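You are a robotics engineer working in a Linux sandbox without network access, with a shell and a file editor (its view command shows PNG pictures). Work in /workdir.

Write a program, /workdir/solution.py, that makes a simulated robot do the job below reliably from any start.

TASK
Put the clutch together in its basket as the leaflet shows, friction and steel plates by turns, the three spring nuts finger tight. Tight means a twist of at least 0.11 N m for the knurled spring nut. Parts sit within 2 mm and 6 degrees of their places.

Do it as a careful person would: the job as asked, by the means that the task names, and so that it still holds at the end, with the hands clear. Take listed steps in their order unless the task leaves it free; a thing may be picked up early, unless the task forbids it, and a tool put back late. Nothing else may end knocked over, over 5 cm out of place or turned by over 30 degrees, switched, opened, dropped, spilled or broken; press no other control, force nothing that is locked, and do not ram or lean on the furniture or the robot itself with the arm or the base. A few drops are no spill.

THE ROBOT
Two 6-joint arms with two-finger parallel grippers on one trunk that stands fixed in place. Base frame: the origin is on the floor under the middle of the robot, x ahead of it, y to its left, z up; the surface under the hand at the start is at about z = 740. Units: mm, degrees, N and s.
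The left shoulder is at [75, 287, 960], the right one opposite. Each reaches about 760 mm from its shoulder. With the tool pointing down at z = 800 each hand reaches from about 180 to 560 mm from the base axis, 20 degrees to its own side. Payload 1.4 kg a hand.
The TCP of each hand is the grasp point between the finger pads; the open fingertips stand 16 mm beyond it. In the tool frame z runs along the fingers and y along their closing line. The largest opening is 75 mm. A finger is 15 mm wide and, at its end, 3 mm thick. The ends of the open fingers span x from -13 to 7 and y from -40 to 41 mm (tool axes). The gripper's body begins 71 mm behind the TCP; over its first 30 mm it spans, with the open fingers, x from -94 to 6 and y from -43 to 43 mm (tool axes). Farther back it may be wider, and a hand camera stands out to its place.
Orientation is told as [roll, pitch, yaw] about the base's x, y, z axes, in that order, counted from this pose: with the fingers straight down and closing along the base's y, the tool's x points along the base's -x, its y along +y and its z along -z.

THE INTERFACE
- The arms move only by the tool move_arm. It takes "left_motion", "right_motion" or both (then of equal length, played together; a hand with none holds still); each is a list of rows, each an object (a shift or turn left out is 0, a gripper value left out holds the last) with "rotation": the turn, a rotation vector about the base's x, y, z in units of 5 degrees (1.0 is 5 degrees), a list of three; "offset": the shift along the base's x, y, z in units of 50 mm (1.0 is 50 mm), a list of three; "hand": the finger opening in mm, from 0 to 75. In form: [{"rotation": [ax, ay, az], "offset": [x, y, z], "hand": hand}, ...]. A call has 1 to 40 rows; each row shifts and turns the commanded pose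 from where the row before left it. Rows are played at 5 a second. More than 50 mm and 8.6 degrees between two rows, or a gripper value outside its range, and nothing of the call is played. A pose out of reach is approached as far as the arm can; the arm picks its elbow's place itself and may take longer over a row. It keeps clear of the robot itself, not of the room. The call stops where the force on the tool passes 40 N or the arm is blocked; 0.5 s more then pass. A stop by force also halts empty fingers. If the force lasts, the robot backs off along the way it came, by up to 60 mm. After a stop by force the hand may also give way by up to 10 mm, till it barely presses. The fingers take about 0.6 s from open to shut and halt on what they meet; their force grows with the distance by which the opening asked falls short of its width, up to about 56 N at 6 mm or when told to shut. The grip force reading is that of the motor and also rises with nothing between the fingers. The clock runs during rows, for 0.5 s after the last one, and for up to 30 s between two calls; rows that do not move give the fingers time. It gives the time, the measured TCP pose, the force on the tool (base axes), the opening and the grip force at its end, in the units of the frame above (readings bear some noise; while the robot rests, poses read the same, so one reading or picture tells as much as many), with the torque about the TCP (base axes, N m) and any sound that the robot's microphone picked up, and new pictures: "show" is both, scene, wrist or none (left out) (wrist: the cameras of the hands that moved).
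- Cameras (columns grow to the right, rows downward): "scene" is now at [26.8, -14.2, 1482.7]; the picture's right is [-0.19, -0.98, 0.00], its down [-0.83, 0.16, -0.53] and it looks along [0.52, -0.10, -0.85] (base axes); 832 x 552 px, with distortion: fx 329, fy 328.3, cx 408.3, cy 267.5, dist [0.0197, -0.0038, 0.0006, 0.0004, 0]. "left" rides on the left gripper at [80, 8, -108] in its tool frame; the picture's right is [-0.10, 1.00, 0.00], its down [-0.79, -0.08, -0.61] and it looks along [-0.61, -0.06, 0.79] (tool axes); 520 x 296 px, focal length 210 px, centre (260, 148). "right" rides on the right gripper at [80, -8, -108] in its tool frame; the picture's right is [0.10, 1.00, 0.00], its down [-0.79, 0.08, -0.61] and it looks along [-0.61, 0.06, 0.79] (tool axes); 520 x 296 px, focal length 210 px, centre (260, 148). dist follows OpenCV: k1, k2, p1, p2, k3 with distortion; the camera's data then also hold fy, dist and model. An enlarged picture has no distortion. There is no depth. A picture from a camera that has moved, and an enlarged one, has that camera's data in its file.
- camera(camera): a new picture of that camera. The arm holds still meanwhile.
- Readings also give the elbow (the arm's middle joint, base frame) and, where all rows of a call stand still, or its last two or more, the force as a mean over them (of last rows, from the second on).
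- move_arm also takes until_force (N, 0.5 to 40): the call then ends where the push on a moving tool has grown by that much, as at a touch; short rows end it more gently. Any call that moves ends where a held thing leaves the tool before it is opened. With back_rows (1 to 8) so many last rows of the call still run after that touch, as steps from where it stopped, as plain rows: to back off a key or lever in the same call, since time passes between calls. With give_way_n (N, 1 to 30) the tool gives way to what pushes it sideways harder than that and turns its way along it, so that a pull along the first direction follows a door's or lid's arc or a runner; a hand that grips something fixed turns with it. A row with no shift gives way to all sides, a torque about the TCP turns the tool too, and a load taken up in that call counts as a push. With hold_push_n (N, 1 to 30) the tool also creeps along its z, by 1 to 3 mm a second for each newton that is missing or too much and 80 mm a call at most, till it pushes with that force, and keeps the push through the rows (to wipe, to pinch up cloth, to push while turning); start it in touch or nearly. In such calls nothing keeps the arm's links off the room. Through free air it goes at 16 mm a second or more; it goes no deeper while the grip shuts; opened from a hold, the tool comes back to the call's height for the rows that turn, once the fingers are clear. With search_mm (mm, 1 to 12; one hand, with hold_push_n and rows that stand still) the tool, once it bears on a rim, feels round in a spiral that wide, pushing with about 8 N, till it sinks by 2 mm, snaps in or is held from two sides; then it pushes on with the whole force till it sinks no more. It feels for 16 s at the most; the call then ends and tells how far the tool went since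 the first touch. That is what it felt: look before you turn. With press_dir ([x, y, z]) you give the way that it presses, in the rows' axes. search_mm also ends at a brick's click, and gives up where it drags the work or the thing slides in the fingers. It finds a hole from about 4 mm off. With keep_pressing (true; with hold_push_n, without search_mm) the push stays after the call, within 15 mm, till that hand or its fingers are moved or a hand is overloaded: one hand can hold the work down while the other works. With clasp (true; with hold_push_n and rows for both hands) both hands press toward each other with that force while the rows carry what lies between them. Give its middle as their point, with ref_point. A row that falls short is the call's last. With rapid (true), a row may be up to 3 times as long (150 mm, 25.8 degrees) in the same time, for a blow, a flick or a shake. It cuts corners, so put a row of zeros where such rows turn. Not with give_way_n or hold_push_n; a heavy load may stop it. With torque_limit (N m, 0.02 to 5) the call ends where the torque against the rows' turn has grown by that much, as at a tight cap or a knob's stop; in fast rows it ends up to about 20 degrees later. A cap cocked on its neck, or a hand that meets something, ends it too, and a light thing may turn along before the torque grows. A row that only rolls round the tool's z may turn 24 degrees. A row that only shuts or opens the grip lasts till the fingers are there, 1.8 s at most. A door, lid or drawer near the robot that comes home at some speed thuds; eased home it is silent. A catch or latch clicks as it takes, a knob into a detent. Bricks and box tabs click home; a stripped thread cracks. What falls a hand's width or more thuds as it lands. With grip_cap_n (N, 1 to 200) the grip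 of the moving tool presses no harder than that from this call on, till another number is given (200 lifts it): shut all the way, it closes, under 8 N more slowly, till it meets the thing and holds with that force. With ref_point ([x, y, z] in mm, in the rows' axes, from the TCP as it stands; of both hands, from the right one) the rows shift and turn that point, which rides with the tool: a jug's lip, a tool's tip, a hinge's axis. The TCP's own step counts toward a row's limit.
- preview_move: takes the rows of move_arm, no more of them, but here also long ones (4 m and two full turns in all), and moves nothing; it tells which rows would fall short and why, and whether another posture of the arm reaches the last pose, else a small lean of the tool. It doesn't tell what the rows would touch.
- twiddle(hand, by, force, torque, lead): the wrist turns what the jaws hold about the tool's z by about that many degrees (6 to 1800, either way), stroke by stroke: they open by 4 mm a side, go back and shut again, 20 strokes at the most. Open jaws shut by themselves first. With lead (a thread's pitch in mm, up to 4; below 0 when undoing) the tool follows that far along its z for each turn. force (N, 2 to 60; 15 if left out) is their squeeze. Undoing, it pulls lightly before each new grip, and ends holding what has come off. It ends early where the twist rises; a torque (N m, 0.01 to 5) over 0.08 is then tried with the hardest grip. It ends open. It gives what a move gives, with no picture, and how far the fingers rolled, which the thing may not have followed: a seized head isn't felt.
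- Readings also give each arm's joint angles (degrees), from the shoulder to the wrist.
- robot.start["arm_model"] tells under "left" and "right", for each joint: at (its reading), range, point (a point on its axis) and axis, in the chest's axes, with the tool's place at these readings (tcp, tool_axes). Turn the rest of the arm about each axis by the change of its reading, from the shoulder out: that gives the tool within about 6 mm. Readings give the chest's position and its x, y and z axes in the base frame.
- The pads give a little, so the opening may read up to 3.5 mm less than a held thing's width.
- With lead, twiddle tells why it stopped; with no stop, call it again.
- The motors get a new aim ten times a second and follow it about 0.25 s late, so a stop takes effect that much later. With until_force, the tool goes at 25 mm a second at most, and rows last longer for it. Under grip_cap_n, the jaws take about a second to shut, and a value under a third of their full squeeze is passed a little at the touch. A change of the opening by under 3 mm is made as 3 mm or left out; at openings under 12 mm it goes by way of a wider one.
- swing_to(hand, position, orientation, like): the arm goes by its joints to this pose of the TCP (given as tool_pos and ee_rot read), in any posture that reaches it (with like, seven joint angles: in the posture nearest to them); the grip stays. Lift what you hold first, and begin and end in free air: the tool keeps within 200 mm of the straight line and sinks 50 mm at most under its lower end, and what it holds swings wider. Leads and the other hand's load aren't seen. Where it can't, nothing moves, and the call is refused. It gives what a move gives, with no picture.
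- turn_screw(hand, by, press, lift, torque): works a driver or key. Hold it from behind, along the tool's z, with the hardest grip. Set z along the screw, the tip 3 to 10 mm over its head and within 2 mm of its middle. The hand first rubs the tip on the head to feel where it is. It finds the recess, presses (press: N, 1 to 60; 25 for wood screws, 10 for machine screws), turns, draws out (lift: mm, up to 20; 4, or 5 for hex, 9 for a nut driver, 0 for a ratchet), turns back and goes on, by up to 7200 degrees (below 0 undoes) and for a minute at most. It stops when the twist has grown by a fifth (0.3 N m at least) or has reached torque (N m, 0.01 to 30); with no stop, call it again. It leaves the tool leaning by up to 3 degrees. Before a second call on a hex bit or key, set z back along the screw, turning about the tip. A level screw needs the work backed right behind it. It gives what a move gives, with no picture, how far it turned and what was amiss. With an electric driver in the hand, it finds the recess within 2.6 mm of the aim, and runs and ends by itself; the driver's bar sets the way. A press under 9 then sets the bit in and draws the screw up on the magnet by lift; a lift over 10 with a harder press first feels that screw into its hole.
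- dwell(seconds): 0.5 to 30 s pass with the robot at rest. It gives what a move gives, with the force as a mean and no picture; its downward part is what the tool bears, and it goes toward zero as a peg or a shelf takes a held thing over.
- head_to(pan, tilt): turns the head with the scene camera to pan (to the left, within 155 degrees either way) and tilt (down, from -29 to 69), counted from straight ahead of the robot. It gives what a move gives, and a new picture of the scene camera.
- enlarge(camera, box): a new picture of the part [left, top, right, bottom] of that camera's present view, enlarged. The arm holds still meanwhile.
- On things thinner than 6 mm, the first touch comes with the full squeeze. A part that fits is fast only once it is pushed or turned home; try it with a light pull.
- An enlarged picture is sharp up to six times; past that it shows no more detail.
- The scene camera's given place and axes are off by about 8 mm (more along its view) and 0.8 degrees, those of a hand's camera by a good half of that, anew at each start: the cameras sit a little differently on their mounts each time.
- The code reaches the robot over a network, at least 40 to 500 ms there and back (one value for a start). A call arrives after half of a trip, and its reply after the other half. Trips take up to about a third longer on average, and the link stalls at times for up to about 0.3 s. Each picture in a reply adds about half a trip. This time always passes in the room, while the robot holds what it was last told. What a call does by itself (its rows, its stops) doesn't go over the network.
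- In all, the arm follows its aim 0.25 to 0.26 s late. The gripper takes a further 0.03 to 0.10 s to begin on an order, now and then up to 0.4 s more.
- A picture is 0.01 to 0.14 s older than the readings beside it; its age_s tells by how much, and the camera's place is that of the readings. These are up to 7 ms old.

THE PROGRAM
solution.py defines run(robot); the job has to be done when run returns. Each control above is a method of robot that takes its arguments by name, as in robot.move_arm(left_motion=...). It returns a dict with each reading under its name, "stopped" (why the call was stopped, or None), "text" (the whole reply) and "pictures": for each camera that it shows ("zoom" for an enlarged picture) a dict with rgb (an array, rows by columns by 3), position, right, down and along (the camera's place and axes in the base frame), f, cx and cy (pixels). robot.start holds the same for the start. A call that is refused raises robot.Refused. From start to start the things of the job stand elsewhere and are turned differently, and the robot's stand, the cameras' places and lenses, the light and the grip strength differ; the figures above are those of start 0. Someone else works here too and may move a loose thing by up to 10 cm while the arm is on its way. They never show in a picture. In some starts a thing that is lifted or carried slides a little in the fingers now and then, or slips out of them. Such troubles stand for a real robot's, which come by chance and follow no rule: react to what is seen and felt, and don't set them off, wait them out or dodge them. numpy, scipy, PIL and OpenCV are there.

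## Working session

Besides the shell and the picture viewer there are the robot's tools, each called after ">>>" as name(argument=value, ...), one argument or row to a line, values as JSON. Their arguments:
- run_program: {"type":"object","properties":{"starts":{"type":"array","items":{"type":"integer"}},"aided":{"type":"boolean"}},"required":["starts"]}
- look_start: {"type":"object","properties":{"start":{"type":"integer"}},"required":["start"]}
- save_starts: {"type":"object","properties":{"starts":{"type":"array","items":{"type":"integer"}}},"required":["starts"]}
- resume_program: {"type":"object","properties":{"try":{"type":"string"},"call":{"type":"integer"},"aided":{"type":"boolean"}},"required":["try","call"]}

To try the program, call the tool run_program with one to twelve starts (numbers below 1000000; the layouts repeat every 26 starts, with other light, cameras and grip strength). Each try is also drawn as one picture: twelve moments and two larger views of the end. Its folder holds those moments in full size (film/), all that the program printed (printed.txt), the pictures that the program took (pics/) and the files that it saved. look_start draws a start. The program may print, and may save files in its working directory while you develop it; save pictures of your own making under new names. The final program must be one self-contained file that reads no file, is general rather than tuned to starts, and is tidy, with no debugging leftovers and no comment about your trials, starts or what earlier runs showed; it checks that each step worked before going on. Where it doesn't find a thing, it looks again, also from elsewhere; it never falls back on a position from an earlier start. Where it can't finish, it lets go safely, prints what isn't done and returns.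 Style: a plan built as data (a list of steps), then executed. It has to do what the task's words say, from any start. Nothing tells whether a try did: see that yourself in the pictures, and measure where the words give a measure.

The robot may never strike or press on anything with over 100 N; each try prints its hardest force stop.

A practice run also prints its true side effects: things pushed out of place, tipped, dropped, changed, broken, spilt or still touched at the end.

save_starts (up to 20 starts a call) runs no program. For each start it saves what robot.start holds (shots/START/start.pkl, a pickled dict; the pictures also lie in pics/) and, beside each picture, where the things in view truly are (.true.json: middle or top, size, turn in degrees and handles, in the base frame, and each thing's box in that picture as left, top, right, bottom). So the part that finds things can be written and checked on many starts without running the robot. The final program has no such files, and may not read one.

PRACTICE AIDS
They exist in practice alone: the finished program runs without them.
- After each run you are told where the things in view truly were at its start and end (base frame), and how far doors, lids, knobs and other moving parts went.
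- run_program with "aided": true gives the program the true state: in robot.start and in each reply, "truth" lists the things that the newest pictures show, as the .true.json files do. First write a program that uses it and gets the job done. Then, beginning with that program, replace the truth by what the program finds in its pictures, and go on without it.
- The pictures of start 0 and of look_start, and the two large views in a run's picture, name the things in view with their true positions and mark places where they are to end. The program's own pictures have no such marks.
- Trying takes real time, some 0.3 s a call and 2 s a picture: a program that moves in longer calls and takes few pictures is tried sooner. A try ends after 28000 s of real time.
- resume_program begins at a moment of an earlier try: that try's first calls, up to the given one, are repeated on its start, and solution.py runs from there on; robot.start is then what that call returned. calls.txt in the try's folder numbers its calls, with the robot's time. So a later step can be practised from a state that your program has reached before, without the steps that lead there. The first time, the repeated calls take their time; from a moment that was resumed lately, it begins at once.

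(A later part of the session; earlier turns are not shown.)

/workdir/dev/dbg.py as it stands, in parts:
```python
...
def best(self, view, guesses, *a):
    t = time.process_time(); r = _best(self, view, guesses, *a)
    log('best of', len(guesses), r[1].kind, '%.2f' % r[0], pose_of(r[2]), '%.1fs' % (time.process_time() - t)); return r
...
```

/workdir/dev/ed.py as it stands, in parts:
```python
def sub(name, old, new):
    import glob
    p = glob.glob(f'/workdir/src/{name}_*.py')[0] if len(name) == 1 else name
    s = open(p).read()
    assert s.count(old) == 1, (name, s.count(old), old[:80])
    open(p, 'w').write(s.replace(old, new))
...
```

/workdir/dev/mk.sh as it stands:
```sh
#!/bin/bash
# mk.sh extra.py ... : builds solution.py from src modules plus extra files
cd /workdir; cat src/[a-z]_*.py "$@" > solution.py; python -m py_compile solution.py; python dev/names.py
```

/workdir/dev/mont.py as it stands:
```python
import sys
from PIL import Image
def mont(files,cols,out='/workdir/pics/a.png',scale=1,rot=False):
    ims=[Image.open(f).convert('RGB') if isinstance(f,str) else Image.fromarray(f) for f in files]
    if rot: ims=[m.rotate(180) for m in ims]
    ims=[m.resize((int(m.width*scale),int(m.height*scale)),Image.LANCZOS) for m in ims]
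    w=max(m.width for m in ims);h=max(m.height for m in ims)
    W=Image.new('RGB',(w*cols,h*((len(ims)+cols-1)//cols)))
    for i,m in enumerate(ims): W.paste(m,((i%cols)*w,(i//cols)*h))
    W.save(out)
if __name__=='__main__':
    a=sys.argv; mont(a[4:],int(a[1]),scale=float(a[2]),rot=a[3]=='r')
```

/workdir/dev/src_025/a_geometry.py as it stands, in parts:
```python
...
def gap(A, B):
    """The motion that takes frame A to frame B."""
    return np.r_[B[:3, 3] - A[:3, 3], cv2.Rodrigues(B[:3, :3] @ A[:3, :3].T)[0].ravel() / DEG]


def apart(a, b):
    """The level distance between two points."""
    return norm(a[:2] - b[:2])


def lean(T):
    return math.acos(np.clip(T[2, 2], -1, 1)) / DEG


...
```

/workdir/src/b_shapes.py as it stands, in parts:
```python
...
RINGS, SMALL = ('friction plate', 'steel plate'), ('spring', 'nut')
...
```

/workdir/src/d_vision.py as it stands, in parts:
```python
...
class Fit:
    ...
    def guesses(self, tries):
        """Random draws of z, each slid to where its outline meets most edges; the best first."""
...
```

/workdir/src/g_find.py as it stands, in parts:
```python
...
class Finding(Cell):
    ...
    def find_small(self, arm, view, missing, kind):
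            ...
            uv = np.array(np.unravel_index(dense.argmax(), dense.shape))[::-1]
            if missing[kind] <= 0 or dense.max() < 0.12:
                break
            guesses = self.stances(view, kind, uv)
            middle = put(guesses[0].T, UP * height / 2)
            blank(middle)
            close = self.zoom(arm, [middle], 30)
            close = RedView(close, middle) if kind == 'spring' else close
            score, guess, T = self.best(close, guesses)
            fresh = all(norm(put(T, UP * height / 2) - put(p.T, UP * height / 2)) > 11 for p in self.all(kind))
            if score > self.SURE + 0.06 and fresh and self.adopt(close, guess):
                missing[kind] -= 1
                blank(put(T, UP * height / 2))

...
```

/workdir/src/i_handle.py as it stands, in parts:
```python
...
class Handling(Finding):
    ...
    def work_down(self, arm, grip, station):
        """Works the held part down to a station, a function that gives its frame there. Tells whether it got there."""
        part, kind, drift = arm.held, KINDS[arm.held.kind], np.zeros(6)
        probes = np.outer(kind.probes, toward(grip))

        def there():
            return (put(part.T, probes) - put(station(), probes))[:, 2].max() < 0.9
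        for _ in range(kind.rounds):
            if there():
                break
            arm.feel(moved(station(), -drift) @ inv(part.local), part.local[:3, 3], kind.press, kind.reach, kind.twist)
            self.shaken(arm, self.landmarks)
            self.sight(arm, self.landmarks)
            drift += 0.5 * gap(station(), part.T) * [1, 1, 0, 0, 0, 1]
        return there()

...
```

```bash
cd /workdir && cat dev/dbg.py dev/ed.py dev/off.py dev/pic.py; ls runs
```

```text
# ---- development hooks
import pickle, time, os, traceback
from PIL import Image
np.set_printoptions(precision=2, suppress=True, linewidth=200)
LOG = open('log.txt', 'w', buffering=1)
CLOCK, CALLS, COUNT, DEPTH = [0.0], [0], [0], [0]
def log(*a): print('%6.0f c%d' % (CLOCK[0], CALLS[0]), ' ' * DEPTH[0], *a, file=LOG)
def name_of(l): return getattr(l, 'kind', 'fingers')
def pose_of(T): return '(%.1f %.1f %.1f | %.1f lean %.1f)' % (*T[:3, 3], yaw_of(T), lean(T))
def brief(x):
    if isinstance(x, Arm): return x.side
    if isinstance(x, Link): return name_of(x) + pose_of(x.T)
    if isinstance(x, Move): return 'Move(%.1f %s %s tilt %.0f open %.0f gc %.1f)' % (x.cost, brief(x.part), x.arm.side, 180 - lean(x.grip.frame), x.grip.opening, x.grip.cost)
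    if isinstance(x, Step): return x.title
    if isinstance(x, Grip): return 'grip'
    if isinstance(x, np.ndarray): return pose_of(x) if x.shape == (4, 4) else str(x) if x.size < 7 else 'arr'
    if isinstance(x, (list, tuple)): return '[' + ' '.join(brief(y) for y in x[:4]) + ']'
    if isinstance(x, float): return '%.2f' % x
    if x is None or isinstance(x, (bool, int, str, np.bool_)): return str(x)
    return '.'
def traced(cls, *names):
    for name in names:
        def make(f, name):
            def g(self, *a, **k):
                log(name, *[brief(x) for x in a]); DEPTH[0] += 1
                try: r = f(self, *a, **k)
                except Exception as e:
                    log('!!', name, type(e).__name__, e); raise
                finally: DEPTH[0] -= 1
                if r is not None: log(name, '->', brief(r))
                return r
            g.__name__, g.__qualname__, g.__module__ = f.__name__, f.__qualname__, 'sol'
            return g
        setattr(cls, name, make(getattr(cls, name), name))
def overlay(fit, scale=1):
    im = (255 * (fit.view.rgb / 255.) ** 0.65).astype('u1')
    if scale != 1: im = cv2.resize(im, None, fx=scale, fy=scale, interpolation=cv2.INTER_CUBIC)
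    for i in fit.seen:
        for u, v in np.round((fit.project(i)[1] + .5) * scale - .5).astype(int):
            if 0 <= u < im.shape[1] and 0 <= v < im.shape[0]: im[v:v + scale, u:u + scale] = [(0, 255, 255), (255, 0, 255), (0, 255, 0), (255, 0, 0)][i % 4]
    return im[::-1, ::-1] if fit.view.camera.parent.shape else im
_fit, _rate, RATING = Cell.fit, Finding.rate, [False]
def fit_logged(self, view, links):
    t = time.process_time()
    fit = _fit(self, view, links)
    if RATING[0]: return fit
    COUNT[0] += 1
    Image.fromarray(overlay(fit, 2 if fit.view.rgb.shape[1] <= 520 else 1)).save('f%03d.jpg' % COUNT[0], quality=85)
    log('fit', COUNT[0], 'z %.1f' % norm(fit.z), '%.1fs' % (time.process_time() - t),
        *['%s %.2f n%d %s' % (name_of(fit.links[i]), fit.scores[fit.links[i]], len(fit.seen[i][0]), np.round(fit.basis[i] @ fit.z, 1)) for i in fit.seen])
    return fit
Cell.fit = fit_logged
def rate(self, view, guess):
    RATING[0] = True
    try: return _rate(self, view, guess)
    finally: RATING[0] = False
Finding.rate = rate
_best = Finding.best
def best(self, view, guesses, *a):
    t = time.process_time(); r = _best(self, view, guesses, *a)
    log('best of', len(guesses), r[1].kind, '%.2f' % r[0], pose_of(r[2]), '%.1fs' % (time.process_time() - t)); return r
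Finding.best = best
class Spy:
    def __init__(s, robot): s.robot, s.start, s.Refused = robot, robot.start, robot.Refused
    def __getattr__(s, name):
        def call(**k):
            CALLS[0] += 1
            r = getattr(s.robot, name)(**k); CLOCK[0] = r.get('clock', CLOCK[0])
            if r.get('stopped'): log('STOPPED', r['stopped'])
            for line in r['text'].split('\n'):
                if 'sound' in line or 'hear' in line or 'reach' in line or 'short' in line: log('SOUND', line)
            return r
        return call
NAMES = {'clutch hub': 'hub', 'friction plate': 'friction plate', 'steel clutch plate': 'steel plate', 'pressure plate': 'pressure plate',
         'clutch spring': 'spring', 'knurled spring nut': 'nut', 'clutch basket': 'basket'}
def register():
    import sys, types
    m = types.ModuleType('sol'); m.__dict__.update(globals()); sys.modules['sol'] = m
    for c in list(globals().values()):
        if isinstance(c, type) and c.__module__ == __name__: c.__module__ = 'sol'
def save_state(cell, name):
    register()
    robot, todo, cell.robot, cell.todo = cell.robot, cell.todo, None, len(cell.todo)
    readings = [a.reading for a in cell.arms]
    for a in cell.arms: a.robot, a.reading = None, {k: v for k, v in a.reading.items() if k != 'pictures'}
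    for p in cell.parts: p.shape = None
    begun = cell.begun
    if begun not in cell.parts: cell.begun = None
    pickle.dump((cell, CALLS[0], COUNT[0]), open(name, 'wb'))
    cell.robot, cell.todo, cell.begun = robot, todo, begun
    for a, r in zip(cell.arms, readings): a.robot, a.reading = robot, r
    for p in cell.parts: p.shape = SHAPES[p.kind]
def load_state(robot, name):
    register(); cell, CALLS[0], COUNT[0] = pickle.load(open(name, 'rb'))
    cell.robot, cell.todo = robot, PLAN[len(PLAN) - cell.todo:]
    for a in cell.arms: a.robot = robot
    for p in cell.parts: p.shape = SHAPES[p.kind]
    return cell
_carry = Job.carry_out
def carry_out(self, step):
    log('=====', step.title)
    try: save_state(self, 'c%04d.pkl' % CALLS[0])
    except Exception: log(traceback.format_exc())
    return _carry(self, step)
Job.carry_out = carry_out
_take_stock = Job.take_stock
def take_stock(self, step):
    _take_stock(self, step)
    for p in self.loose(): log('STOCK', brief(p), '%.2f' % p.score)
Job.take_stock = take_stock
_feel = Arm.feel
def feel(self, goal, pivot, *a):
    log('feel', np.round(gap(self.hand.T, goal), 1), a); _feel(self, goal, pivot, *a)
Arm.feel = feel
_grip = Arm.grip
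def grip(self, *a):
    _grip(self, *a); log('grip', a, '%.1f' % self.width, self.reading[self.side + '_gripper_force'])
Arm.grip = grip
_align = Handling.align
def align(self, arm, link, goal, *a):
    try: _align(self, arm, link, goal, *a)
    finally: log('aligned', name_of(link), np.round(gap(goal(), link.T), 1))
Handling.align = align
_work = Handling.work_down
def work_down(self, arm, grip, station):
    r = _work(self, arm, grip, station); log('worked', r, np.round(gap(station(), arm.held.T), 1), 'in hand', np.round(gap(inv(grip.frame), arm.held.local), 1)); return r
Handling.work_down = work_down
_review = Job.review
def review(self, step):
    _review(self, step); log('LIES', np.round(gap(self.seat_near(step, self.begun.local), self.begun.local), 1), '%.2f' % self.begun.score)
Job.review = review
_look = Turning.look
def look(self, d):
    _look(self, d); log('rise %.2f' % self.rise, np.round(gap(self.seat, self.nut.local), 1))
Turning.look = look
_twists = Turning.twists
def twists(self, press):
    for t in _twists(self, press):
        log('twist %.3f' % t, self.arm.reading[self.arm.side + '_moment'], '%.1f' % self.arm.width); yield t
Turning.twists = twists
traced(Handling, 'take', 'set_in', 'let_go', 'lay_down', 'clear', 'rub')
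traced(Finding, 'survey', 'find_basket')
traced(Job, 'take_stock', 'relay', 'inspect', 'start_thread')
traced(Turning, 'run', 'firm_stroke')
_run = run
def run(robot):
    try: _run(Spy(robot))
    except BaseException: log(traceback.format_exc()); raise
    finally: log('END cpu %.0f' % time.process_time())
def resume(robot, name):
    job = load_state(Spy(robot), name)
    while job.todo and job.carry_out(job.todo[0]):
        print(f'Done: {job.todo.pop(0).title}')
    return job
def sub(name, old, new):
    import glob
    p = glob.glob(f'/workdir/src/{name}_*.py')[0] if len(name) == 1 else name
    s = open(p).read()
    assert s.count(old) == 1, (name, s.count(old), old[:80])
    open(p, 'w').write(s.replace(old, new))
def cut(name, first, last, new):
    """Replaces from first up to (not including) last."""
    import glob
    p = glob.glob(f'/workdir/src/{name}_*.py')[0] if len(name) == 1 else name
    s = open(p).read()
    assert s.count(first) == 1, (name, s.count(first), first[:80])
    i = s.index(first); j = s.index(last, i + 1) if last else len(s)
    open(p, 'w').write(s[:i] + new + s[j:])
import os
os.environ['OMP_NUM_THREADS']=os.environ['OPENBLAS_NUM_THREADS']='1'
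import glob,pickle,json,time,sys,types
for f in sorted(glob.glob('/workdir/src/[a-z]_*.py')): exec(compile(open(f).read(),f,'exec'))
sys.path.insert(0,'/workdir/dev')
from mont import mont
np.set_printoptions(precision=2, suppress=True, linewidth=200)
NAMES = {'clutch hub': 'hub', 'friction plate': 'friction plate', 'steel clutch plate': 'steel plate', 'pressure plate': 'pressure plate',
         'clutch spring': 'spring', 'knurled spring nut': 'nut', 'clutch basket': 'basket'}
class Fake:
    def __init__(s,n): s.start=pickle.load(open(f'/workdir/shots/{n}/start.pkl','rb'))
def truth(n):
    out={}
    for c in('scene','left','right'):
        for t in json.load(open(f'/workdir/shots/{n}/pics/000_{c}.true.json'))['things']: out[t['name'],tuple(t['centre'])]=t
    return list(out.values())
def state(run,name):
    m=types.ModuleType('sol'); m.__dict__.update(globals()); sys.modules['sol']=m
    cell=pickle.load(open(f'/workdir/runs/{run}/{name}.pkl','rb'))[0]
    cell.todo=PLAN[len(PLAN)-cell.todo:]
    for p in cell.parts: p.shape=SHAPES[p.kind]
    return cell
"""pic.py run cols scale call... : montage of the raw pictures that were taken at these calls (rotated unless from the scene camera)"""
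import sys,glob,json
sys.path.insert(0,'/workdir/dev')
from mont import mont
from PIL import Image
import numpy as np
run,cols,scale=sys.argv[1],int(sys.argv[2]),float(sys.argv[3])
calls=[l.split() for l in open(f'/workdir/runs/{run}/calls.txt')]
files=sorted(glob.glob(f'/workdir/runs/{run}/pics/*_zoom.png'),key=lambda f:int(f.split('/')[-1].split('_')[0]))
enl=[int(c[0]) for c in calls if c[3]=='enlarge']
ims=[]
for c in sys.argv[4:]:
    k=max(i for i,e in enumerate(enl) if e<=int(c))
    im=np.array(Image.open(files[k]).convert('RGB')); im=(255*(im/255.)**.7).astype('u1')
    j=json.load(open(files[k][:-3]+'json'))
    ims.append(im if im.shape[0]/im.shape[1]>.62 else im[::-1,::-1])
mont(ims,cols,scale=scale)
002_start0
003_start7
004_start0
005_start4
006_start4
007_start4
008_start4
009_start4
010_start4
011_start4
012_start0
012_start4
013_start0
014_start4
015_start4
016_start4
017_start4
018_start0
018_start1
018_start10
018_start3
018_start4
018_start5
018_start6
018_start8
019_start1
019_start3
020_start1
020_start3
021_start1
022_start1
023_start1
024_start12
024_start2
024_start9
025_start12
025_start2
025_start3
025_start9
026_start12
```

```bash
cd /workdir && PYTHONPATH=dev python - <<'E'
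from ed import *
sub('g', """            score, guess, T = self.best(close, guesses)
            fresh =""", """            score, guess, T = self.best(close, guesses)
            if lean(T) < 18:
                score, guess, T = self.best(close, guesses[:1])
            fresh =""")
sub('i', """            drift += 0.5 * gap(station(), part.T) * [1, 1, 0, 0, 0, 1]
        return there()""", """            drift += 0.5 * gap(station(), part.T) * [1, 1, 0, 0, 0, 1]
        return there() and (part.kind not in SMALL or apart(part.place, station()[:3, 3]) < 2.5)""")
E
dev/mk.sh dev/dbg.py; cat dev/t4.py; ls runs/026_start12 | head -30; tail -30 runs/026_start12/log.txt | cut -c1-220
```

```text
undefined: {}
exec(open('/workdir/dev/hx.py').read())
import re
ims=[]
for run in ('025_start2','025_start9','025_start12','025_start3'):
    name=sorted(glob.glob(f'/workdir/runs/{run}/c*.pkl'))[2][-9:-4]
    job=state(run,name)
    for l in [l for l in open(f'/workdir/runs/{run}/log.txt') if 'best of 1 spring' in l][:3]:
        c=int(l.split()[1][1:]); j=load(run,c); p=np.array(re.search(r'\((\S+) (\S+) (\S+)',l).groups(),float)
        v=View(j['rgb'],np.array([j['f'],j.get('fy',j['f'])]),np.array([j['cx'],j['cy']])-.5,job.scene)
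        v=RedView(v,p); t=time.time(); G=job.stances(v,'spring',v.shown(p+UP*10)+[2,-2]); R=[job.rate(v,g) for g in G]
        print(run[4:],c,np.round([r[0] for r in R],2),R[0][2][:3,3]-p,'%.1fs'%(time.time()-t))
calls.txt
film
film.png
printed.txt
solution.pytail: cannot open 'runs/026_start12/log.txt' for reading: No such file or directory
```

>>> run_program(
  starts=[0,1,2,3,4,5,6,7,9,10,11,12],
)

```text
start 0: the program ran to its end; ended at 2153 s after 1309 calls; force stops 0; side effects: none; picture: runs/027_start0/film.png
truly, at the start (base frame, mm): clutch hub middle [619.0, 114.0, 775.0], turned 101.0 degrees; friction plate middle [580.0, 255.0, 760.0], turned -90.0 degrees; steel clutch plate middle [580.0, -205.0, 759.0], turned -90.0 degrees; friction plate middle [415.0, 255.0, 760.0], turned -90.0 degrees; steel clutch plate middle [580.0, -355.0, 759.0], turned -90.0 degrees; friction plate middle [415.0, 105.0, 760.0], turned -90.0 degrees; pressure plate middle [353.0, -403.0, 759.0], turned -170.0 degrees; clutch spring middle [420.0, -109.0, 759.0], turned 171.0 degrees; clutch spring middle [441.0, -174.0, 759.0], turned -63.0 degrees; clutch spring middle [489.0, -236.0, 759.0], turned -149.0 degrees; knurled spring nut middle [352.0, -96.0, 755.0], turned 162.0 degrees; knurled spring nut middle [360.0, -204.0, 755.0], turned -100.0 degrees; knurled spring nut middle [335.0, -296.0, 755.0], turned -109.0 degrees; clutch parts board middle [495.0, -50.0, 749.0], turned -90.0 degrees; clutch basket middle [565.0, -50.0, 778.0], turned -90.0 degrees
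truly, at the end (base frame, mm): clutch hub middle [565.0, -50.0, 811.0], turned 29.0 degrees; friction plate middle [565.0, -50.0, 791.0], turned -151.0 degrees; steel clutch plate middle [565.0, -50.0, 799.0], turned -31.0 degrees; friction plate middle [565.0, -50.0, 796.0], turned -150.0 degrees; steel clutch plate middle [565.0, -50.0, 793.0], turned -31.0 degrees; friction plate middle [565.0, -50.0, 801.0], turned -90.0 degrees; pressure plate middle [565.0, -50.0, 813.0], turned -91.0 degrees; clutch spring middle [587.0, -50.0, 817.0], turned -180.0 degrees; clutch spring middle [553.0, -69.0, 817.0], turned -60.0 degrees; clutch spring middle [554.0, -31.0, 817.0], turned -135.0 degrees; knurled spring nut middle [554.0, -70.0, 834.0], turned 88.0 degrees; knurled spring nut middle [554.0, -31.0, 834.0], turned -138.0 degrees; knurled spring nut middle [588.0, -51.0, 834.0], turned -123.0 degrees
Done: find the basket
Done: calibrate the hands
Done: put in the hub
put in friction plate 1: stopped in row 5 (left hand): the held thing left the tool; the commanded pose is now the measured one
Done: put in friction plate 1
Done: put in steel plate 1
Done: put in friction plate 2
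Done: put in steel plate 2
put in friction plate 3: the friction plate has slid in the fingers
Done: put in friction plate 3
Done: put on the pressure plate
Done: put on spring 1
Done: put on spring 2
Done: put on spring 3
Done: screw on nut 1
Done: screw on nut 2
screw on nut 3: the right arm has fallen short of a move
Done: screw on nut 3
Done: withdraw and check

start 1: the program ran to its end; ended at 2626 s after 1387 calls; force stops 0; side effects: none; picture: runs/027_start1/film.png
truly, at the start (base frame, mm): clutch hub middle [704.0, 169.0, 775.0], turned 11.0 degrees; friction plate middle [630.0, 305.0, 760.0], turned -90.0 degrees; steel clutch plate middle [630.0, -155.0, 759.0], turned -90.0 degrees; friction plate middle [465.0, 305.0, 760.0], turned -90.0 degrees; steel clutch plate middle [630.0, -305.0, 759.0], turned -90.0 degrees; friction plate middle [465.0, 155.0, 760.0], turned -90.0 degrees; pressure plate middle [404.0, -379.0, 759.0], turned 54.0 degrees; clutch spring middle [500.0, -90.0, 759.0], turned -90.0 degrees; clutch spring middle [537.0, -129.0, 759.0], turned -13.0 degrees; clutch spring middle [480.0, -190.0, 759.0], turned -172.0 degrees; knurled spring nut middle [405.0, -78.0, 755.0], turned -132.0 degrees; knurled spring nut middle [440.0, -116.0, 755.0], turned -94.0 degrees; knurled spring nut middle [424.0, -207.0, 755.0], turned 6.0 degrees; clutch parts board middle [545.0, 0.0, 749.0], turned -90.0 degrees; clutch basket middle [615.0, 0.0, 778.0], turned -90.0 degrees
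truly, at the end (base frame, mm): clutch hub middle [615.0, -1.0, 811.0], turned 29.0 degrees; friction plate middle [615.0, -1.0, 796.0], turned -151.0 degrees; friction plate middle [615.0, -1.0, 791.0], turned -151.0 degrees; steel clutch plate middle [615.0, 0.0, 793.0], turned -30.0 degrees; friction plate middle [615.0, -1.0, 801.0], turned -91.0 degrees; pressure plate middle [615.0, 0.0, 813.0], turned 150.0 degrees; clutch spring middle [604.0, 20.0, 817.0], turned -73.0 degrees; clutch spring middle [638.0, 0.0, 817.0], turned 5.0 degrees; clutch spring middle [604.0, -19.0, 817.0], turned -168.0 degrees; knurled spring nut middle [604.0, -20.0, 834.0], turned 157.0 degrees; knurled spring nut middle [604.0, 19.0, 834.0], turned -133.0 degrees; knurled spring nut middle [638.0, -1.0, 834.0], turned -26.0 degrees
Done: find the basket
Done: calibrate the hands
Done: put in the hub
put in friction plate 1: stopped in row 4 (left hand): the held thing left the tool; the commanded pose is now the measured one
Done: put in friction plate 1
Done: put in steel plate 1
put in friction plate 2: the friction plate is not seen in the hand
put in friction plate 2: the friction plate is not seen in the hand
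Done: put in friction plate 2
Done: put in steel plate 2
Done: put in friction plate 3
Done: put on the pressure plate
Done: put on spring 1
Done: put on spring 2
Done: put on spring 3
screw on nut 1: the nut is not seen where it was
Done: screw on nut 1
screw on nut 2: the nut is not seen where it was
Done: screw on nut 2
screw on nut 3: the right arm has fallen short of a move
screw on nut 3: the nut does not get tight
screw on nut 3: the right hand does not get to where it should
screw on nut 3: the nut is not seen where it was
screw on nut 3: the nut is not seen where it was
Done: screw on nut 3
withdraw and check: the right arm has fallen short of a move
Done: withdraw and check

start 2: the program ran to its end; ended at 1842 s after 1218 calls; force stops 0; side effects: none; picture: runs/027_start2/film.png
truly, at the start (base frame, mm): clutch hub middle [671.0, 175.0, 773.0], turned 93.0 degrees; friction plate middle [580.0, 305.0, 760.0], turned -90.0 degrees; steel clutch plate middle [580.0, -155.0, 759.0], turned -90.0 degrees; friction plate middle [415.0, 305.0, 760.0], turned -90.0 degrees; steel clutch plate middle [580.0, -305.0, 759.0], turned -90.0 degrees; friction plate middle [415.0, 155.0, 760.0], turned -90.0 degrees; pressure plate middle [417.0, -378.0, 759.0], turned 120.0 degrees; clutch spring middle [450.0, -90.0, 759.0], turned -90.0 degrees; clutch spring middle [450.0, -140.0, 759.0], turned -90.0 degrees; clutch spring middle [485.0, -174.0, 759.0], turned 25.0 degrees; knurled spring nut middle [372.0, -72.0, 755.0], turned -179.0 degrees; knurled spring nut middle [418.0, -156.0, 755.0], turned -68.0 degrees; knurled spring nut middle [311.0, -209.0, 746.0], turned 27.0 degrees; clutch parts board middle [495.0, 0.0, 749.0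], turned -90.0 degrees; clutch basket middle [565.0, 0.0, 778.0], turned -90.0 degrees
truly, at the end (base frame, mm): clutch hub middle [564.0, 0.0, 811.0], turned 29.0 degrees; friction plate middle [564.0, 0.0, 791.0], turned -91.0 degrees; friction plate middle [564.0, 0.0, 802.0], turned -151.0 degrees; steel clutch plate middle [564.0, 0.0, 793.0], turned -31.0 degrees; friction plate middle [564.0, 0.0, 796.0], turned -151.0 degrees; pressure plate middle [564.0, 1.0, 813.0], turned 149.0 degrees; clutch spring middle [586.0, 0.0, 817.0], turned -81.0 degrees; clutch spring middle [553.0, 21.0, 817.0], turned -88.0 degrees; clutch spring middle [552.0, -19.0, 817.0], turned 59.0 degrees; knurled spring nut middle [586.0, 0.0, 834.0], turned 172.0 degrees; knurled spring nut middle [553.0, 20.0, 834.0], turned -89.0 degrees; knurled spring nut middle [552.0, -19.0, 834.0], turned -2.0 degrees
Done: find the basket
Done: calibrate the hands
Done: put in the hub
put in friction plate 1: the friction plate has slid in the fingers
put in friction plate 1: the friction plate is not seen in the hand
put in friction plate 1: the friction plate is not seen in the hand
Done: put in friction plate 1
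Done: put in steel plate 1
Done: put in friction plate 2
Done: put in steel plate 2
put in friction plate 3: the friction plate has slid in the fingers
Done: put in friction plate 3
Done: put on the pressure plate
Done: put on spring 1
Done: put on spring 2
Done: put on spring 3
Done: screw on nut 1
Done: screw on nut 2
screw on nut 3: the right arm has fallen short of a move
screw on nut 3: the right arm has fallen short of a move
screw on nut 3: the right arm has fallen short of a move
Done: screw on nut 3
Done: withdraw and check

start 3: the program ran to its end; ended at 1790 s after 953 calls; force stops 0; side effects: none; picture: runs/027_start3/film.png
truly, at the start (base frame, mm): clutch hub middle [600.0, 57.0, 775.0], turned 73.0 degrees; friction plate middle [530.0, 205.0, 760.0], turned -90.0 degrees; steel clutch plate middle [530.0, -255.0, 759.0], turned -90.0 degrees; friction plate middle [365.0, 205.0, 760.0], turned -90.0 degrees; steel clutch plate middle [530.0, -405.0, 759.0], turned -90.0 degrees; friction plate middle [365.0, 55.0, 760.0], turned -90.0 degrees; pressure plate middle [316.0, -392.0, 759.0], turned 11.0 degrees; clutch spring middle [415.0, -176.0, 759.0], turned 77.0 degrees; clutch spring middle [449.0, -233.0, 759.0], turned 26.0 degrees; clutch spring middle [408.0, -301.0, 759.0], turned -123.0 degrees; knurled spring nut middle [312.0, -193.0, 755.0], turned 170.0 degrees; knurled spring nut middle [355.0, -228.0, 755.0], turned 88.0 degrees; knurled spring nut middle [365.0, -298.0, 755.0], turned -4.0 degrees; clutch parts board middle [445.0, -100.0, 749.0], turned -90.0 degrees; clutch basket middle [515.0, -100.0, 778.0], turned -90.0 degrees; leaflet middle [749.0, -323.0, 873.0], turned -86.0 degrees
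truly, at the end (base frame, mm): clutch hub middle [515.0, -101.0, 811.0], turned 29.0 degrees; friction plate middle [515.0, -101.0, 791.0], turned -151.0 degrees; steel clutch plate middle [515.0, -101.0, 799.0], turned -30.0 degrees; friction plate middle [515.0, -101.0, 796.0], turned -151.0 degrees; steel clutch plate middle [515.0, -100.0, 793.0], turned -31.0 degrees; friction plate middle [515.0, -100.0, 802.0], turned -91.0 degrees; pressure plate middle [515.0, -101.0, 813.0], turned 29.0 degrees; clutch spring middle [537.0, -101.0, 817.0], turned 112.0 degrees; clutch spring middle [505.0, -82.0, 817.0], turned 57.0 degrees; clutch spring middle [505.0, -120.0, 817.0], turned -60.0 degrees; knurled spring nut middle [538.0, -101.0, 834.0], turned 130.0 degrees; knurled spring nut middle [504.0, -120.0, 834.0], turned 29.0 degrees; knurled spring nut middle [504.0, -81.0, 834.0], turned 7.0 degrees
Done: find the basket
Done: calibrate the hands
Done: put in the hub
put in friction plate 1: the friction plate is not seen in the hand
Done: put in friction plate 1
Done: put in steel plate 1
Done: put in friction plate 2
Done: put in steel plate 2
Done: put in friction plate 3
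Done: put on the pressure plate
Done: put on spring 1
Done: put on spring 2
Done: put on spring 3
Done: screw on nut 1
Done: screw on nut 2
Done: screw on nut 3
Done: withdraw and check

start 4: the program ran to its end; ended at 1561 s after 971 calls; force stops 0; side effects: none; picture: runs/027_start4/film.png
truly, at the start (base frame, mm): clutch hub middle [580.0, 55.0, 775.0], turned -90.0 degrees; friction plate middle [580.0, 205.0, 760.0], turned -90.0 degrees; steel clutch plate middle [580.0, -255.0, 759.0], turned -90.0 degrees; friction plate middle [415.0, 205.0, 760.0], turned -90.0 degrees; steel clutch plate middle [580.0, -405.0, 759.0], turned -90.0 degrees; friction plate middle [415.0, 55.0, 760.0], turned -90.0 degrees; pressure plate middle [382.0, -440.0, 759.0], turned -172.0 degrees; clutch spring middle [450.0, -190.0, 759.0], turned -90.0 degrees; clutch spring middle [488.0, -225.0, 759.0], turned -79.0 degrees; clutch spring middle [453.0, -277.0, 759.0], turned 37.0 degrees; knurled spring nut middle [428.0, -152.0, 755.0], turned -176.0 degrees; knurled spring nut middle [411.0, -255.0, 755.0], turned 87.0 degrees; knurled spring nut middle [343.0, -313.0, 755.0], turned 14.0 degrees; clutch parts board middle [495.0, -100.0, 749.0], turned -90.0 degrees; clutch basket middle [565.0, -100.0, 778.0], turned -90.0 degrees
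truly, at the end (base frame, mm): clutch hub middle [565.0, -100.0, 811.0], turned -91.0 degrees; friction plate middle [565.0, -100.0, 791.0], turned -151.0 degrees; steel clutch plate middle [565.0, -100.0, 799.0], turned -30.0 degrees; friction plate middle [565.0, -100.0, 796.0], turned -151.0 degrees; steel clutch plate middle [565.0, -100.0, 793.0], turned -31.0 degrees; friction plate middle [565.0, -100.0, 802.0], turned -31.0 degrees; pressure plate middle [565.0, -100.0, 813.0], turned -90.0 degrees; clutch spring middle [587.0, -101.0, 817.0], turned -62.0 degrees; clutch spring middle [554.0, -81.0, 817.0], turned -51.0 degrees; clutch spring middle [553.0, -120.0, 817.0], turned 1.0 degrees; knurled spring nut middle [588.0, -101.0, 834.0], turned 171.0 degrees; knurled spring nut middle [554.0, -81.0, 834.0], turned 68.0 degrees; knurled spring nut middle [554.0, -120.0, 834.0], turned -22.0 degrees
Done: find the basket
Done: calibrate the hands
Done: put in the hub
Done: put in friction plate 1
Done: put in steel plate 1
put in friction plate 2: the friction plate is not seen in the hand
Done: put in friction plate 2
Done: put in steel plate 2
put in friction plate 3: the friction plate is not seen in the hand
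Done: put in friction plate 3
Done: put on the pressure plate
Done: put on spring 1
Done: put on spring 2
Done: put on spring 3
Done: screw on nut 1
Done: screw on nut 2
Done: screw on nut 3
Done: withdraw and check

start 5: the program ran to its end; ended at 1823 s after 940 calls; force stops 0; side effects: none; picture: runs/027_start5/film.png
truly, at the start (base frame, mm): clutch hub middle [580.0, 155.0, 775.0], turned -90.0 degrees; friction plate middle [580.0, 305.0, 760.0], turned -90.0 degrees; steel clutch plate middle [580.0, -155.0, 759.0], turned -90.0 degrees; friction plate middle [415.0, 305.0, 760.0], turned -90.0 degrees; steel clutch plate middle [580.0, -305.0, 759.0], turned -90.0 degrees; friction plate middle [415.0, 155.0, 760.0], turned -90.0 degrees; pressure plate middle [354.0, -305.0, 759.0], turned 109.0 degrees; clutch spring middle [427.0, -59.0, 759.0], turned 168.0 degrees; clutch spring middle [480.0, -149.0, 759.0], turned 141.0 degrees; clutch spring middle [460.0, -267.0, 759.0], turned 50.0 degrees; knurled spring nut middle [391.0, -41.0, 755.0], turned -126.0 degrees; knurled spring nut middle [380.0, -156.0, 755.0], turned 102.0 degrees; knurled spring nut middle [354.0, -210.0, 755.0], turned -174.0 degrees; clutch parts board middle [495.0, 0.0, 749.0], turned -90.0 degrees; clutch basket middle [565.0, 0.0, 778.0], turned -90.0 degrees
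truly, at the end (base frame, mm): clutch hub middle [565.0, 0.0, 811.0], turned -90.0 degrees; friction plate middle [565.0, 0.0, 791.0], turned -150.0 degrees; steel clutch plate middle [565.0, 0.0, 799.0], turned -31.0 degrees; friction plate middle [565.0, 0.0, 796.0], turned -150.0 degrees; steel clutch plate middle [565.0, 0.0, 793.0], turned -31.0 degrees; friction plate middle [565.0, 0.0, 801.0], turned -150.0 degrees; pressure plate middle [565.0, 0.0, 813.0], turned 150.0 degrees; clutch spring middle [553.0, 20.0, 817.0], turned -170.0 degrees; clutch spring middle [587.0, 0.0, 817.0], turned 155.0 degrees; clutch spring middle [553.0, -19.0, 817.0], turned 89.0 degrees; knurled spring nut middle [587.0, 0.0, 834.0], turned -132.0 degrees; knurled spring nut middle [554.0, -19.0, 834.0], turned 57.0 degrees; knurled spring nut middle [554.0, 20.0, 834.0], turned 159.0 degrees
Done: find the basket
Done: calibrate the hands
Done: put in the hub
Done: put in friction plate 1
Done: put in steel plate 1
Done: put in friction plate 2
put in steel plate 2: the steel plate is not seen in the hand
Done: put in steel plate 2
Done: put in friction plate 3
Done: put on the pressure plate
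Done: put on spring 1
Done: put on spring 2
put on spring 3: the right hand does not get to where it should
Done: put on spring 3
Done: screw on nut 1
Done: screw on nut 2
Done: screw on nut 3
Done: withdraw and check

start 6: the program ran to its end; ended at 1606 s after 970 calls; force stops 0; side effects: none; picture: runs/027_start6/film.png
truly, at the start (base frame, mm): clutch hub middle [676.0, 88.0, 775.0], turned 93.0 degrees; friction plate middle [630.0, 255.0, 760.0], turned -90.0 degrees; steel clutch plate middle [630.0, -205.0, 759.0], turned -90.0 degrees; friction plate middle [465.0, 255.0, 760.0], turned -90.0 degrees; steel clutch plate middle [630.0, -355.0, 759.0], turned -90.0 degrees; friction plate middle [465.0, 105.0, 760.0], turned -90.0 degrees; pressure plate middle [476.0, -384.0, 759.0], turned 154.0 degrees; clutch spring middle [497.0, -102.0, 759.0], turned -19.0 degrees; clutch spring middle [522.0, -184.0, 759.0], turned -109.0 degrees; clutch spring middle [527.0, -235.0, 759.0], turned -102.0 degrees; knurled spring nut middle [450.0, -116.0, 755.0], turned 28.0 degrees; knurled spring nut middle [407.0, -159.0, 755.0], turned -19.0 degrees; knurled spring nut middle [435.0, -269.0, 755.0], turned 110.0 degrees; clutch parts board middle [545.0, -50.0, 749.0], turned -90.0 degrees; clutch basket middle [615.0, -50.0, 778.0], turned -90.0 degrees
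truly, at the end (base frame, mm): clutch hub middle [615.0, -51.0, 811.0], turned 29.0 degrees; friction plate middle [615.0, -50.0, 791.0], turned -151.0 degrees; steel clutch plate middle [615.0, -50.0, 799.0], turned -30.0 degrees; friction plate middle [615.0, -50.0, 796.0], turned -151.0 degrees; steel clutch plate middle [615.0, -51.0, 793.0], turned -30.0 degrees; friction plate middle [615.0, -50.0, 802.0], turned -91.0 degrees; pressure plate middle [615.0, -51.0, 813.0], turned 149.0 degrees; clutch spring middle [604.0, -32.0, 817.0], turned -20.0 degrees; clutch spring middle [637.0, -51.0, 817.0], turned -95.0 degrees; clutch spring middle [603.0, -70.0, 817.0], turned -88.0 degrees; knurled spring nut middle [604.0, -31.0, 834.0], turned -3.0 degrees; knurled spring nut middle [604.0, -70.0, 834.0], turned -66.0 degrees; knurled spring nut middle [638.0, -51.0, 834.0], turned 115.0 degrees
Done: find the basket
Done: calibrate the hands
Done: put in the hub
Done: put in friction plate 1
Done: put in steel plate 1
put in friction plate 2: the friction plate has slid in the fingers
Done: put in friction plate 2
Done: put in steel plate 2
Done: put in friction plate 3
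Done: put on the pressure plate
Done: put on spring 1
Done: put on spring 2
Done: put on spring 3
Done: screw on nut 1
Done: screw on nut 2
Done: screw on nut 3
Done: withdraw and check

start 7: the program ran to its end; ended at 1327 s after 931 calls; force stops 0; side effects: none; picture: runs/027_start7/film.png
truly, at the start (base frame, mm): clutch hub middle [630.0, 155.0, 775.0], turned -90.0 degrees; friction plate middle [630.0, 305.0, 760.0], turned -90.0 degrees; steel clutch plate middle [630.0, -155.0, 759.0], turned -90.0 degrees; friction plate middle [465.0, 305.0, 760.0], turned -90.0 degrees; steel clutch plate middle [630.0, -305.0, 759.0], turned -90.0 degrees; friction plate middle [465.0, 155.0, 760.0], turned -90.0 degrees; pressure plate middle [454.0, -364.0, 759.0], turned 47.0 degrees; clutch spring middle [535.0, -106.0, 759.0], turned 31.0 degrees; clutch spring middle [473.0, -159.0, 759.0], turned -59.0 degrees; clutch spring middle [529.0, -234.0, 759.0], turned -155.0 degrees; knurled spring nut middle [413.0, -62.0, 755.0], turned -27.0 degrees; knurled spring nut middle [383.0, -141.0, 755.0], turned -67.0 degrees; knurled spring nut middle [385.0, -246.0, 755.0], turned -114.0 degrees; clutch parts board middle [545.0, 0.0, 749.0], turned -90.0 degrees; clutch basket middle [615.0, 0.0, 778.0], turned -90.0 degrees
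truly, at the end (base frame, mm): clutch hub middle [615.0, 0.0, 811.0], turned -89.0 degrees; friction plate middle [615.0, 0.0, 791.0], turned -150.0 degrees; steel clutch plate middle [615.0, 0.0, 799.0], turned -29.0 degrees; friction plate middle [615.0, 0.0, 796.0], turned -90.0 degrees; steel clutch plate middle [615.0, 0.0, 793.0], turned -29.0 degrees; friction plate middle [615.0, 0.0, 802.0], turned -150.0 degrees; pressure plate middle [614.0, 0.0, 813.0], turned 152.0 degrees; clutch spring middle [603.0, 19.0, 817.0], turned 49.0 degrees; clutch spring middle [636.0, 1.0, 817.0], turned -55.0 degrees; clutch spring middle [604.0, -19.0, 817.0], turned -137.0 degrees; knurled spring nut middle [637.0, 0.0, 834.0], turned -66.0 degrees; knurled spring nut middle [383.0, -141.0, 755.0], turned -67.0 degrees; knurled spring nut middle [603.0, 19.0, 840.0], turned -100.0 degrees
Done: find the basket
Done: calibrate the hands
Done: put in the hub
Done: put in friction plate 1
Done: put in steel plate 1
Done: put in friction plate 2
Done: put in steel plate 2
put in friction plate 3: the friction plate is not seen in the hand
Done: put in friction plate 3
Done: put on the pressure plate
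Done: put on spring 1
Done: put on spring 2
Done: put on spring 3
Done: screw on nut 1
screw on nut 2: the left hand does not get to where it should
screw on nut 2: the left hand does not get to where it should
screw on nut 2: the left hand does not get to where it should
screw on nut 2: the left hand does not get to where it should
screw on nut 2: the left hand does not get to where it should
screw on nut 2: the left hand does not get to where it should
Not done: screw on nut 2; screw on nut 3; withdraw and check

start 9: the program ran to its end; ended at 719 s after 499 calls; force stops 0; side effects: none; picture: runs/027_start9/film.png
truly, at the start (base frame, mm): clutch hub middle [688.0, 51.0, 775.0], turned 83.0 degrees; friction plate middle [630.0, 205.0, 760.0], turned -90.0 degrees; steel clutch plate middle [630.0, -255.0, 759.0], turned -90.0 degrees; friction plate middle [465.0, 205.0, 760.0], turned -90.0 degrees; steel clutch plate middle [630.0, -405.0, 759.0], turned -90.0 degrees; friction plate middle [465.0, 55.0, 760.0], turned -90.0 degrees; pressure plate middle [422.0, -431.0, 759.0], turned 3.0 degrees; clutch spring middle [500.0, -190.0, 759.0], turned -90.0 degrees; clutch spring middle [552.0, -236.0, 759.0], turned 155.0 degrees; clutch spring middle [543.0, -302.0, 759.0], turned -167.0 degrees; knurled spring nut middle [481.0, -152.0, 755.0], turned -77.0 degrees; knurled spring nut middle [422.0, -274.0, 755.0], turned -134.0 degrees; knurled spring nut middle [364.0, -287.0, 749.0], turned 86.0 degrees; clutch parts board middle [545.0, -100.0, 749.0], turned -90.0 degrees; clutch basket middle [615.0, -100.0, 778.0], turned -90.0 degrees
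truly, at the end (base frame, mm): clutch hub middle [615.0, -100.0, 811.0], turned 32.0 degrees; friction plate middle [614.0, -100.0, 802.0], turned -150.0 degrees; friction plate middle [615.0, -100.0, 791.0], turned -90.0 degrees; steel clutch plate middle [615.0, -100.0, 799.0], turned -28.0 degrees; friction plate middle [615.0, -100.0, 796.0], turned -90.0 degrees; pressure plate middle [422.0, -431.0, 759.0], turned 3.0 degrees; clutch spring middle [500.0, -190.0, 759.0], turned -90.0 degrees; clutch spring middle [552.0, -236.0, 759.0], turned 155.0 degrees; clutch spring middle [543.0, -302.0, 759.0], turned -167.0 degrees; knurled spring nut middle [481.0, -152.0, 755.0], turned -77.0 degrees; knurled spring nut middle [422.0, -274.0, 755.0], turned -134.0 degrees; knurled spring nut middle [364.0, -287.0, 749.0], turned 86.0 degrees
Done: find the basket
Done: calibrate the hands
Done: put in the hub
Done: put in friction plate 1
put in steel plate 1: the steel plate is not seen in the hand
Done: put in steel plate 1
Done: put in friction plate 2
Done: put in steel plate 2
put in friction plate 3: the friction plate is not seen in the hand
put in friction plate 3: the left arm has fallen short of a move
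put in friction plate 3: no friction plate is found that can be taken
put in friction plate 3: no friction plate is found that can be taken
put in friction plate 3: no friction plate is found that can be taken
put in friction plate 3: no friction plate is found that can be taken
Not done: put in friction plate 3; put on the pressure plate; put on spring 1; put on spring 2; put on spring 3; screw on nut 1; screw on nut 2; screw on nut 3; withdraw and check

start 10: the program ran to its end; ended at 1305 s after 748 calls; force stops 0; side effects: cl hub on the floor; cl cork0 on the floor; cl steel0 on the floor; cl cork1 on the floor; cl steel1 on the floor; cl cork2 on the floor; picture: runs/027_start10/film.png
truly, at the start (base frame, mm): clutch hub middle [630.0, 55.0, 775.0], turned -90.0 degrees; friction plate middle [630.0, 205.0, 760.0], turned -90.0 degrees; steel clutch plate middle [630.0, -255.0, 759.0], turned -90.0 degrees; friction plate middle [465.0, 205.0, 760.0], turned -90.0 degrees; steel clutch plate middle [630.0, -405.0, 759.0], turned -90.0 degrees; friction plate middle [465.0, 55.0, 760.0], turned -90.0 degrees; pressure plate middle [462.0, -450.0, 759.0], turned -172.0 degrees; clutch spring middle [534.0, -198.0, 759.0], turned 14.0 degrees; clutch spring middle [527.0, -273.0, 759.0], turned 148.0 degrees; clutch spring middle [539.0, -323.0, 759.0], turned -90.0 degrees; knurled spring nut middle [493.0, -141.0, 755.0], turned 76.0 degrees; knurled spring nut middle [410.0, -222.0, 755.0], turned 100.0 degrees; knurled spring nut middle [382.0, -301.0, 755.0], turned -62.0 degrees; clutch parts board middle [545.0, -100.0, 749.0], turned -90.0 degrees; clutch basket middle [615.0, -100.0, 778.0], turned -90.0 degrees
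truly, at the end (base frame, mm): clutch hub middle [266.0, -379.0, 26.0], turned 85.0 degrees; friction plate middle [278.0, -380.0, 22.0], turned 13.0 degrees; steel clutch plate middle [271.0, -389.0, 19.0], turned 132.0 degrees; friction plate middle [262.0, -380.0, 6.0], turned 25.0 degrees; friction plate middle [267.0, -379.0, 11.0], turned 88.0 degrees; pressure plate middle [266.0, -379.0, 34.0], turned 85.0 degrees; clutch spring middle [244.0, -377.0, 38.0], turned -164.0 degrees; knurled spring nut middle [345.0, -129.0, 746.0], turned 78.0 degrees; knurled spring nut middle [381.0, -301.0, 755.0], turned -62.0 degrees
Done: find the basket
Done: calibrate the hands
put in the hub: the right hand does not get to where it should
Done: put in the hub
Done: put in friction plate 1
Done: put in steel plate 1
put in friction plate 2: the friction plate is not seen in the hand
Done: put in friction plate 2
Done: put in steel plate 2
put in friction plate 3: the friction plate has slid in the fingers
Done: put in friction plate 3
Done: put on the pressure plate
Done: put on spring 1
Done: put on spring 2
Done: put on spring 3
screw on nut 1: the right hand cannot reach where it is to go
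screw on nut 1: the right arm has fallen short of a move
screw on nut 1: the right arm has fallen short of a move
screw on nut 1: the basket is not seen where it was
screw on nut 1: the basket is not seen where it was
screw on nut 1: the basket is not seen where it was
Not done: screw on nut 1; screw on nut 2; screw on nut 3; withdraw and check

start 11: the program ran to its end; ended at 1800 s after 1435 calls; force stops 0; side effects: none; picture: runs/027_start11/film.png
truly, at the start (base frame, mm): clutch hub middle [719.0, 196.0, 774.0], turned 89.0 degrees; friction plate middle [630.0, 355.0, 760.0], turned -90.0 degrees; steel clutch plate middle [630.0, -105.0, 759.0], turned -90.0 degrees; friction plate middle [465.0, 355.0, 760.0], turned -90.0 degrees; steel clutch plate middle [630.0, -255.0, 759.0], turned -90.0 degrees; friction plate middle [465.0, 205.0, 760.0], turned -90.0 degrees; pressure plate middle [430.0, -231.0, 759.0], turned 92.0 degrees; clutch spring middle [488.0, 17.0, 759.0], turned -25.0 degrees; clutch spring middle [540.0, -83.0, 759.0], turned -78.0 degrees; clutch spring middle [461.0, -113.0, 759.0], turned -17.0 degrees; knurled spring nut middle [440.0, -40.0, 755.0], turned -90.0 degrees; knurled spring nut middle [398.0, -63.0, 755.0], turned 121.0 degrees; knurled spring nut middle [384.0, -142.0, 755.0], turned 18.0 degrees; clutch parts board middle [545.0, 50.0, 749.0], turned -90.0 degrees; clutch basket middle [615.0, 50.0, 778.0], turned -90.0 degrees
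truly, at the end (base frame, mm): clutch hub middle [615.0, 50.0, 811.0], turned 31.0 degrees; friction plate middle [615.0, 50.0, 796.0], turned -90.0 degrees; steel clutch plate middle [615.0, 51.0, 799.0], turned -30.0 degrees; friction plate middle [615.0, 50.0, 791.0], turned -150.0 degrees; steel clutch plate middle [615.0, 51.0, 793.0], turned -30.0 degrees; friction plate middle [615.0, 51.0, 802.0], turned -150.0 degrees; pressure plate middle [615.0, 51.0, 813.0], turned 151.0 degrees; clutch spring middle [604.0, 70.0, 817.0], turned -23.0 degrees; clutch spring middle [604.0, 31.0, 817.0], turned -80.0 degrees; clutch spring middle [637.0, 51.0, 817.0], turned -3.0 degrees; knurled spring nut middle [637.0, 51.0, 834.0], turned -145.0 degrees; knurled spring nut middle [426.0, 78.0, 755.0], turned 165.0 degrees; knurled spring nut middle [384.0, -142.0, 755.0], turned 18.0 degrees
Done: find the basket
Done: calibrate the hands
Done: put in the hub
put in friction plate 1: the friction plate is not seen in the hand
Done: put in friction plate 1
Done: put in steel plate 1
put in friction plate 2: stopped in row 25 (right hand): the arm was blocked; the commanded pose is now the measured one
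put in friction plate 2: the friction plate is not seen in the hand
put in friction plate 2: the friction plate is not seen in the hand
put in friction plate 2: stopped in row 5 (left hand): the held thing left the tool; the commanded pose is now the measured one
Done: put in friction plate 2
Done: put in steel plate 2
put in friction plate 3: stopped in row 26 (right hand): the arm was blocked; the commanded pose is now the measured one
Done: put in friction plate 3
Done: put on the pressure plate
put on spring 1: stopped in row 25 (right hand): the arm was blocked; the commanded pose is now the measured one
Done: put on spring 1
Done: put on spring 2
Done: put on spring 3
screw on nut 1: stopped in row 23 (right hand): the arm was blocked; the commanded pose is now the measured one
screw on nut 1: the left hand does not get to where it should
Done: screw on nut 1
screw on nut 2: the left arm has fallen short of a move
screw on nut 2: the left arm has fallen short of a move
screw on nut 2: the left arm has fallen short of a move
screw on nut 2: the left hand does not get to where it should
screw on nut 2: the left hand does not get to where it should
screw on nut 2: the nut does not go in
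Not done: screw on nut 2; screw on nut 3; withdraw and check

start 12: the program ran to its end; ended at 1430 s after 829 calls; force stops 0; side effects: none; picture: runs/027_start12/film.png
truly, at the start (base frame, mm): clutch hub middle [646.0, 158.0, 775.0], turned -163.0 degrees; friction plate middle [580.0, 305.0, 760.0], turned -90.0 degrees; steel clutch plate middle [580.0, -155.0, 759.0], turned -90.0 degrees; friction plate middle [415.0, 305.0, 760.0], turned -90.0 degrees; steel clutch plate middle [580.0, -305.0, 759.0], turned -90.0 degrees; friction plate middle [415.0, 155.0, 760.0], turned -90.0 degrees; pressure plate middle [387.0, -327.0, 759.0], turned -18.0 degrees; clutch spring middle [448.0, -38.0, 759.0], turned -161.0 degrees; clutch spring middle [495.0, -110.0, 759.0], turned 45.0 degrees; clutch spring middle [451.0, -206.0, 759.0], turned -107.0 degrees; knurled spring nut middle [397.0, -19.0, 755.0], turned -134.0 degrees; knurled spring nut middle [321.0, -139.0, 751.0], turned 111.0 degrees; knurled spring nut middle [358.0, -186.0, 755.0], turned -73.0 degrees; clutch parts board middle [495.0, 0.0, 749.0], turned -90.0 degrees; clutch basket middle [565.0, 0.0, 778.0], turned -90.0 degrees
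truly, at the end (base frame, mm): clutch hub middle [565.0, 0.0, 811.0], turned 150.0 degrees; friction plate middle [565.0, 0.0, 791.0], turned -151.0 degrees; steel clutch plate middle [565.0, 0.0, 799.0], turned -30.0 degrees; friction plate middle [565.0, 0.0, 802.0], turned -150.0 degrees; steel clutch plate middle [565.0, 0.0, 793.0], turned -31.0 degrees; friction plate middle [565.0, 0.0, 796.0], turned -90.0 degrees; pressure plate middle [565.0, 0.0, 813.0], turned 29.0 degrees; clutch spring middle [553.0, 20.0, 817.0], turned -167.0 degrees; clutch spring middle [587.0, 0.0, 817.0], turned 60.0 degrees; clutch spring middle [553.0, -19.0, 817.0], turned -93.0 degrees; knurled spring nut middle [554.0, 19.0, 834.0], turned 177.0 degrees; knurled spring nut middle [320.0, -139.0, 750.0], turned 107.0 degrees; knurled spring nut middle [588.0, 0.0, 834.0], turned -62.0 degrees
Done: find the basket
Done: calibrate the hands
Done: put in the hub
Done: put in friction plate 1
put in steel plate 1: stopped in row 5 (right hand): the held thing left the tool; the commanded pose is now the measured one
Done: put in steel plate 1
put in friction plate 2: the friction plate is not seen in the hand
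Done: put in friction plate 2
Done: put in steel plate 2
Done: put in friction plate 3
Done: put on the pressure plate
Done: put on spring 1
Done: put on spring 2
Done: put on spring 3
Done: screw on nut 1
Done: screw on nut 2
screw on nut 3: the right arm has fallen short of a move
screw on nut 3: the nut is not seen where it was
screw on nut 3: the right arm has fallen short of a move
screw on nut 3: the right arm has fallen short of a move
screw on nut 3: the right arm has fallen short of a move
screw on nut 3: the right arm has fallen short of a move
Not done: screw on nut 3; withdraw and check
```

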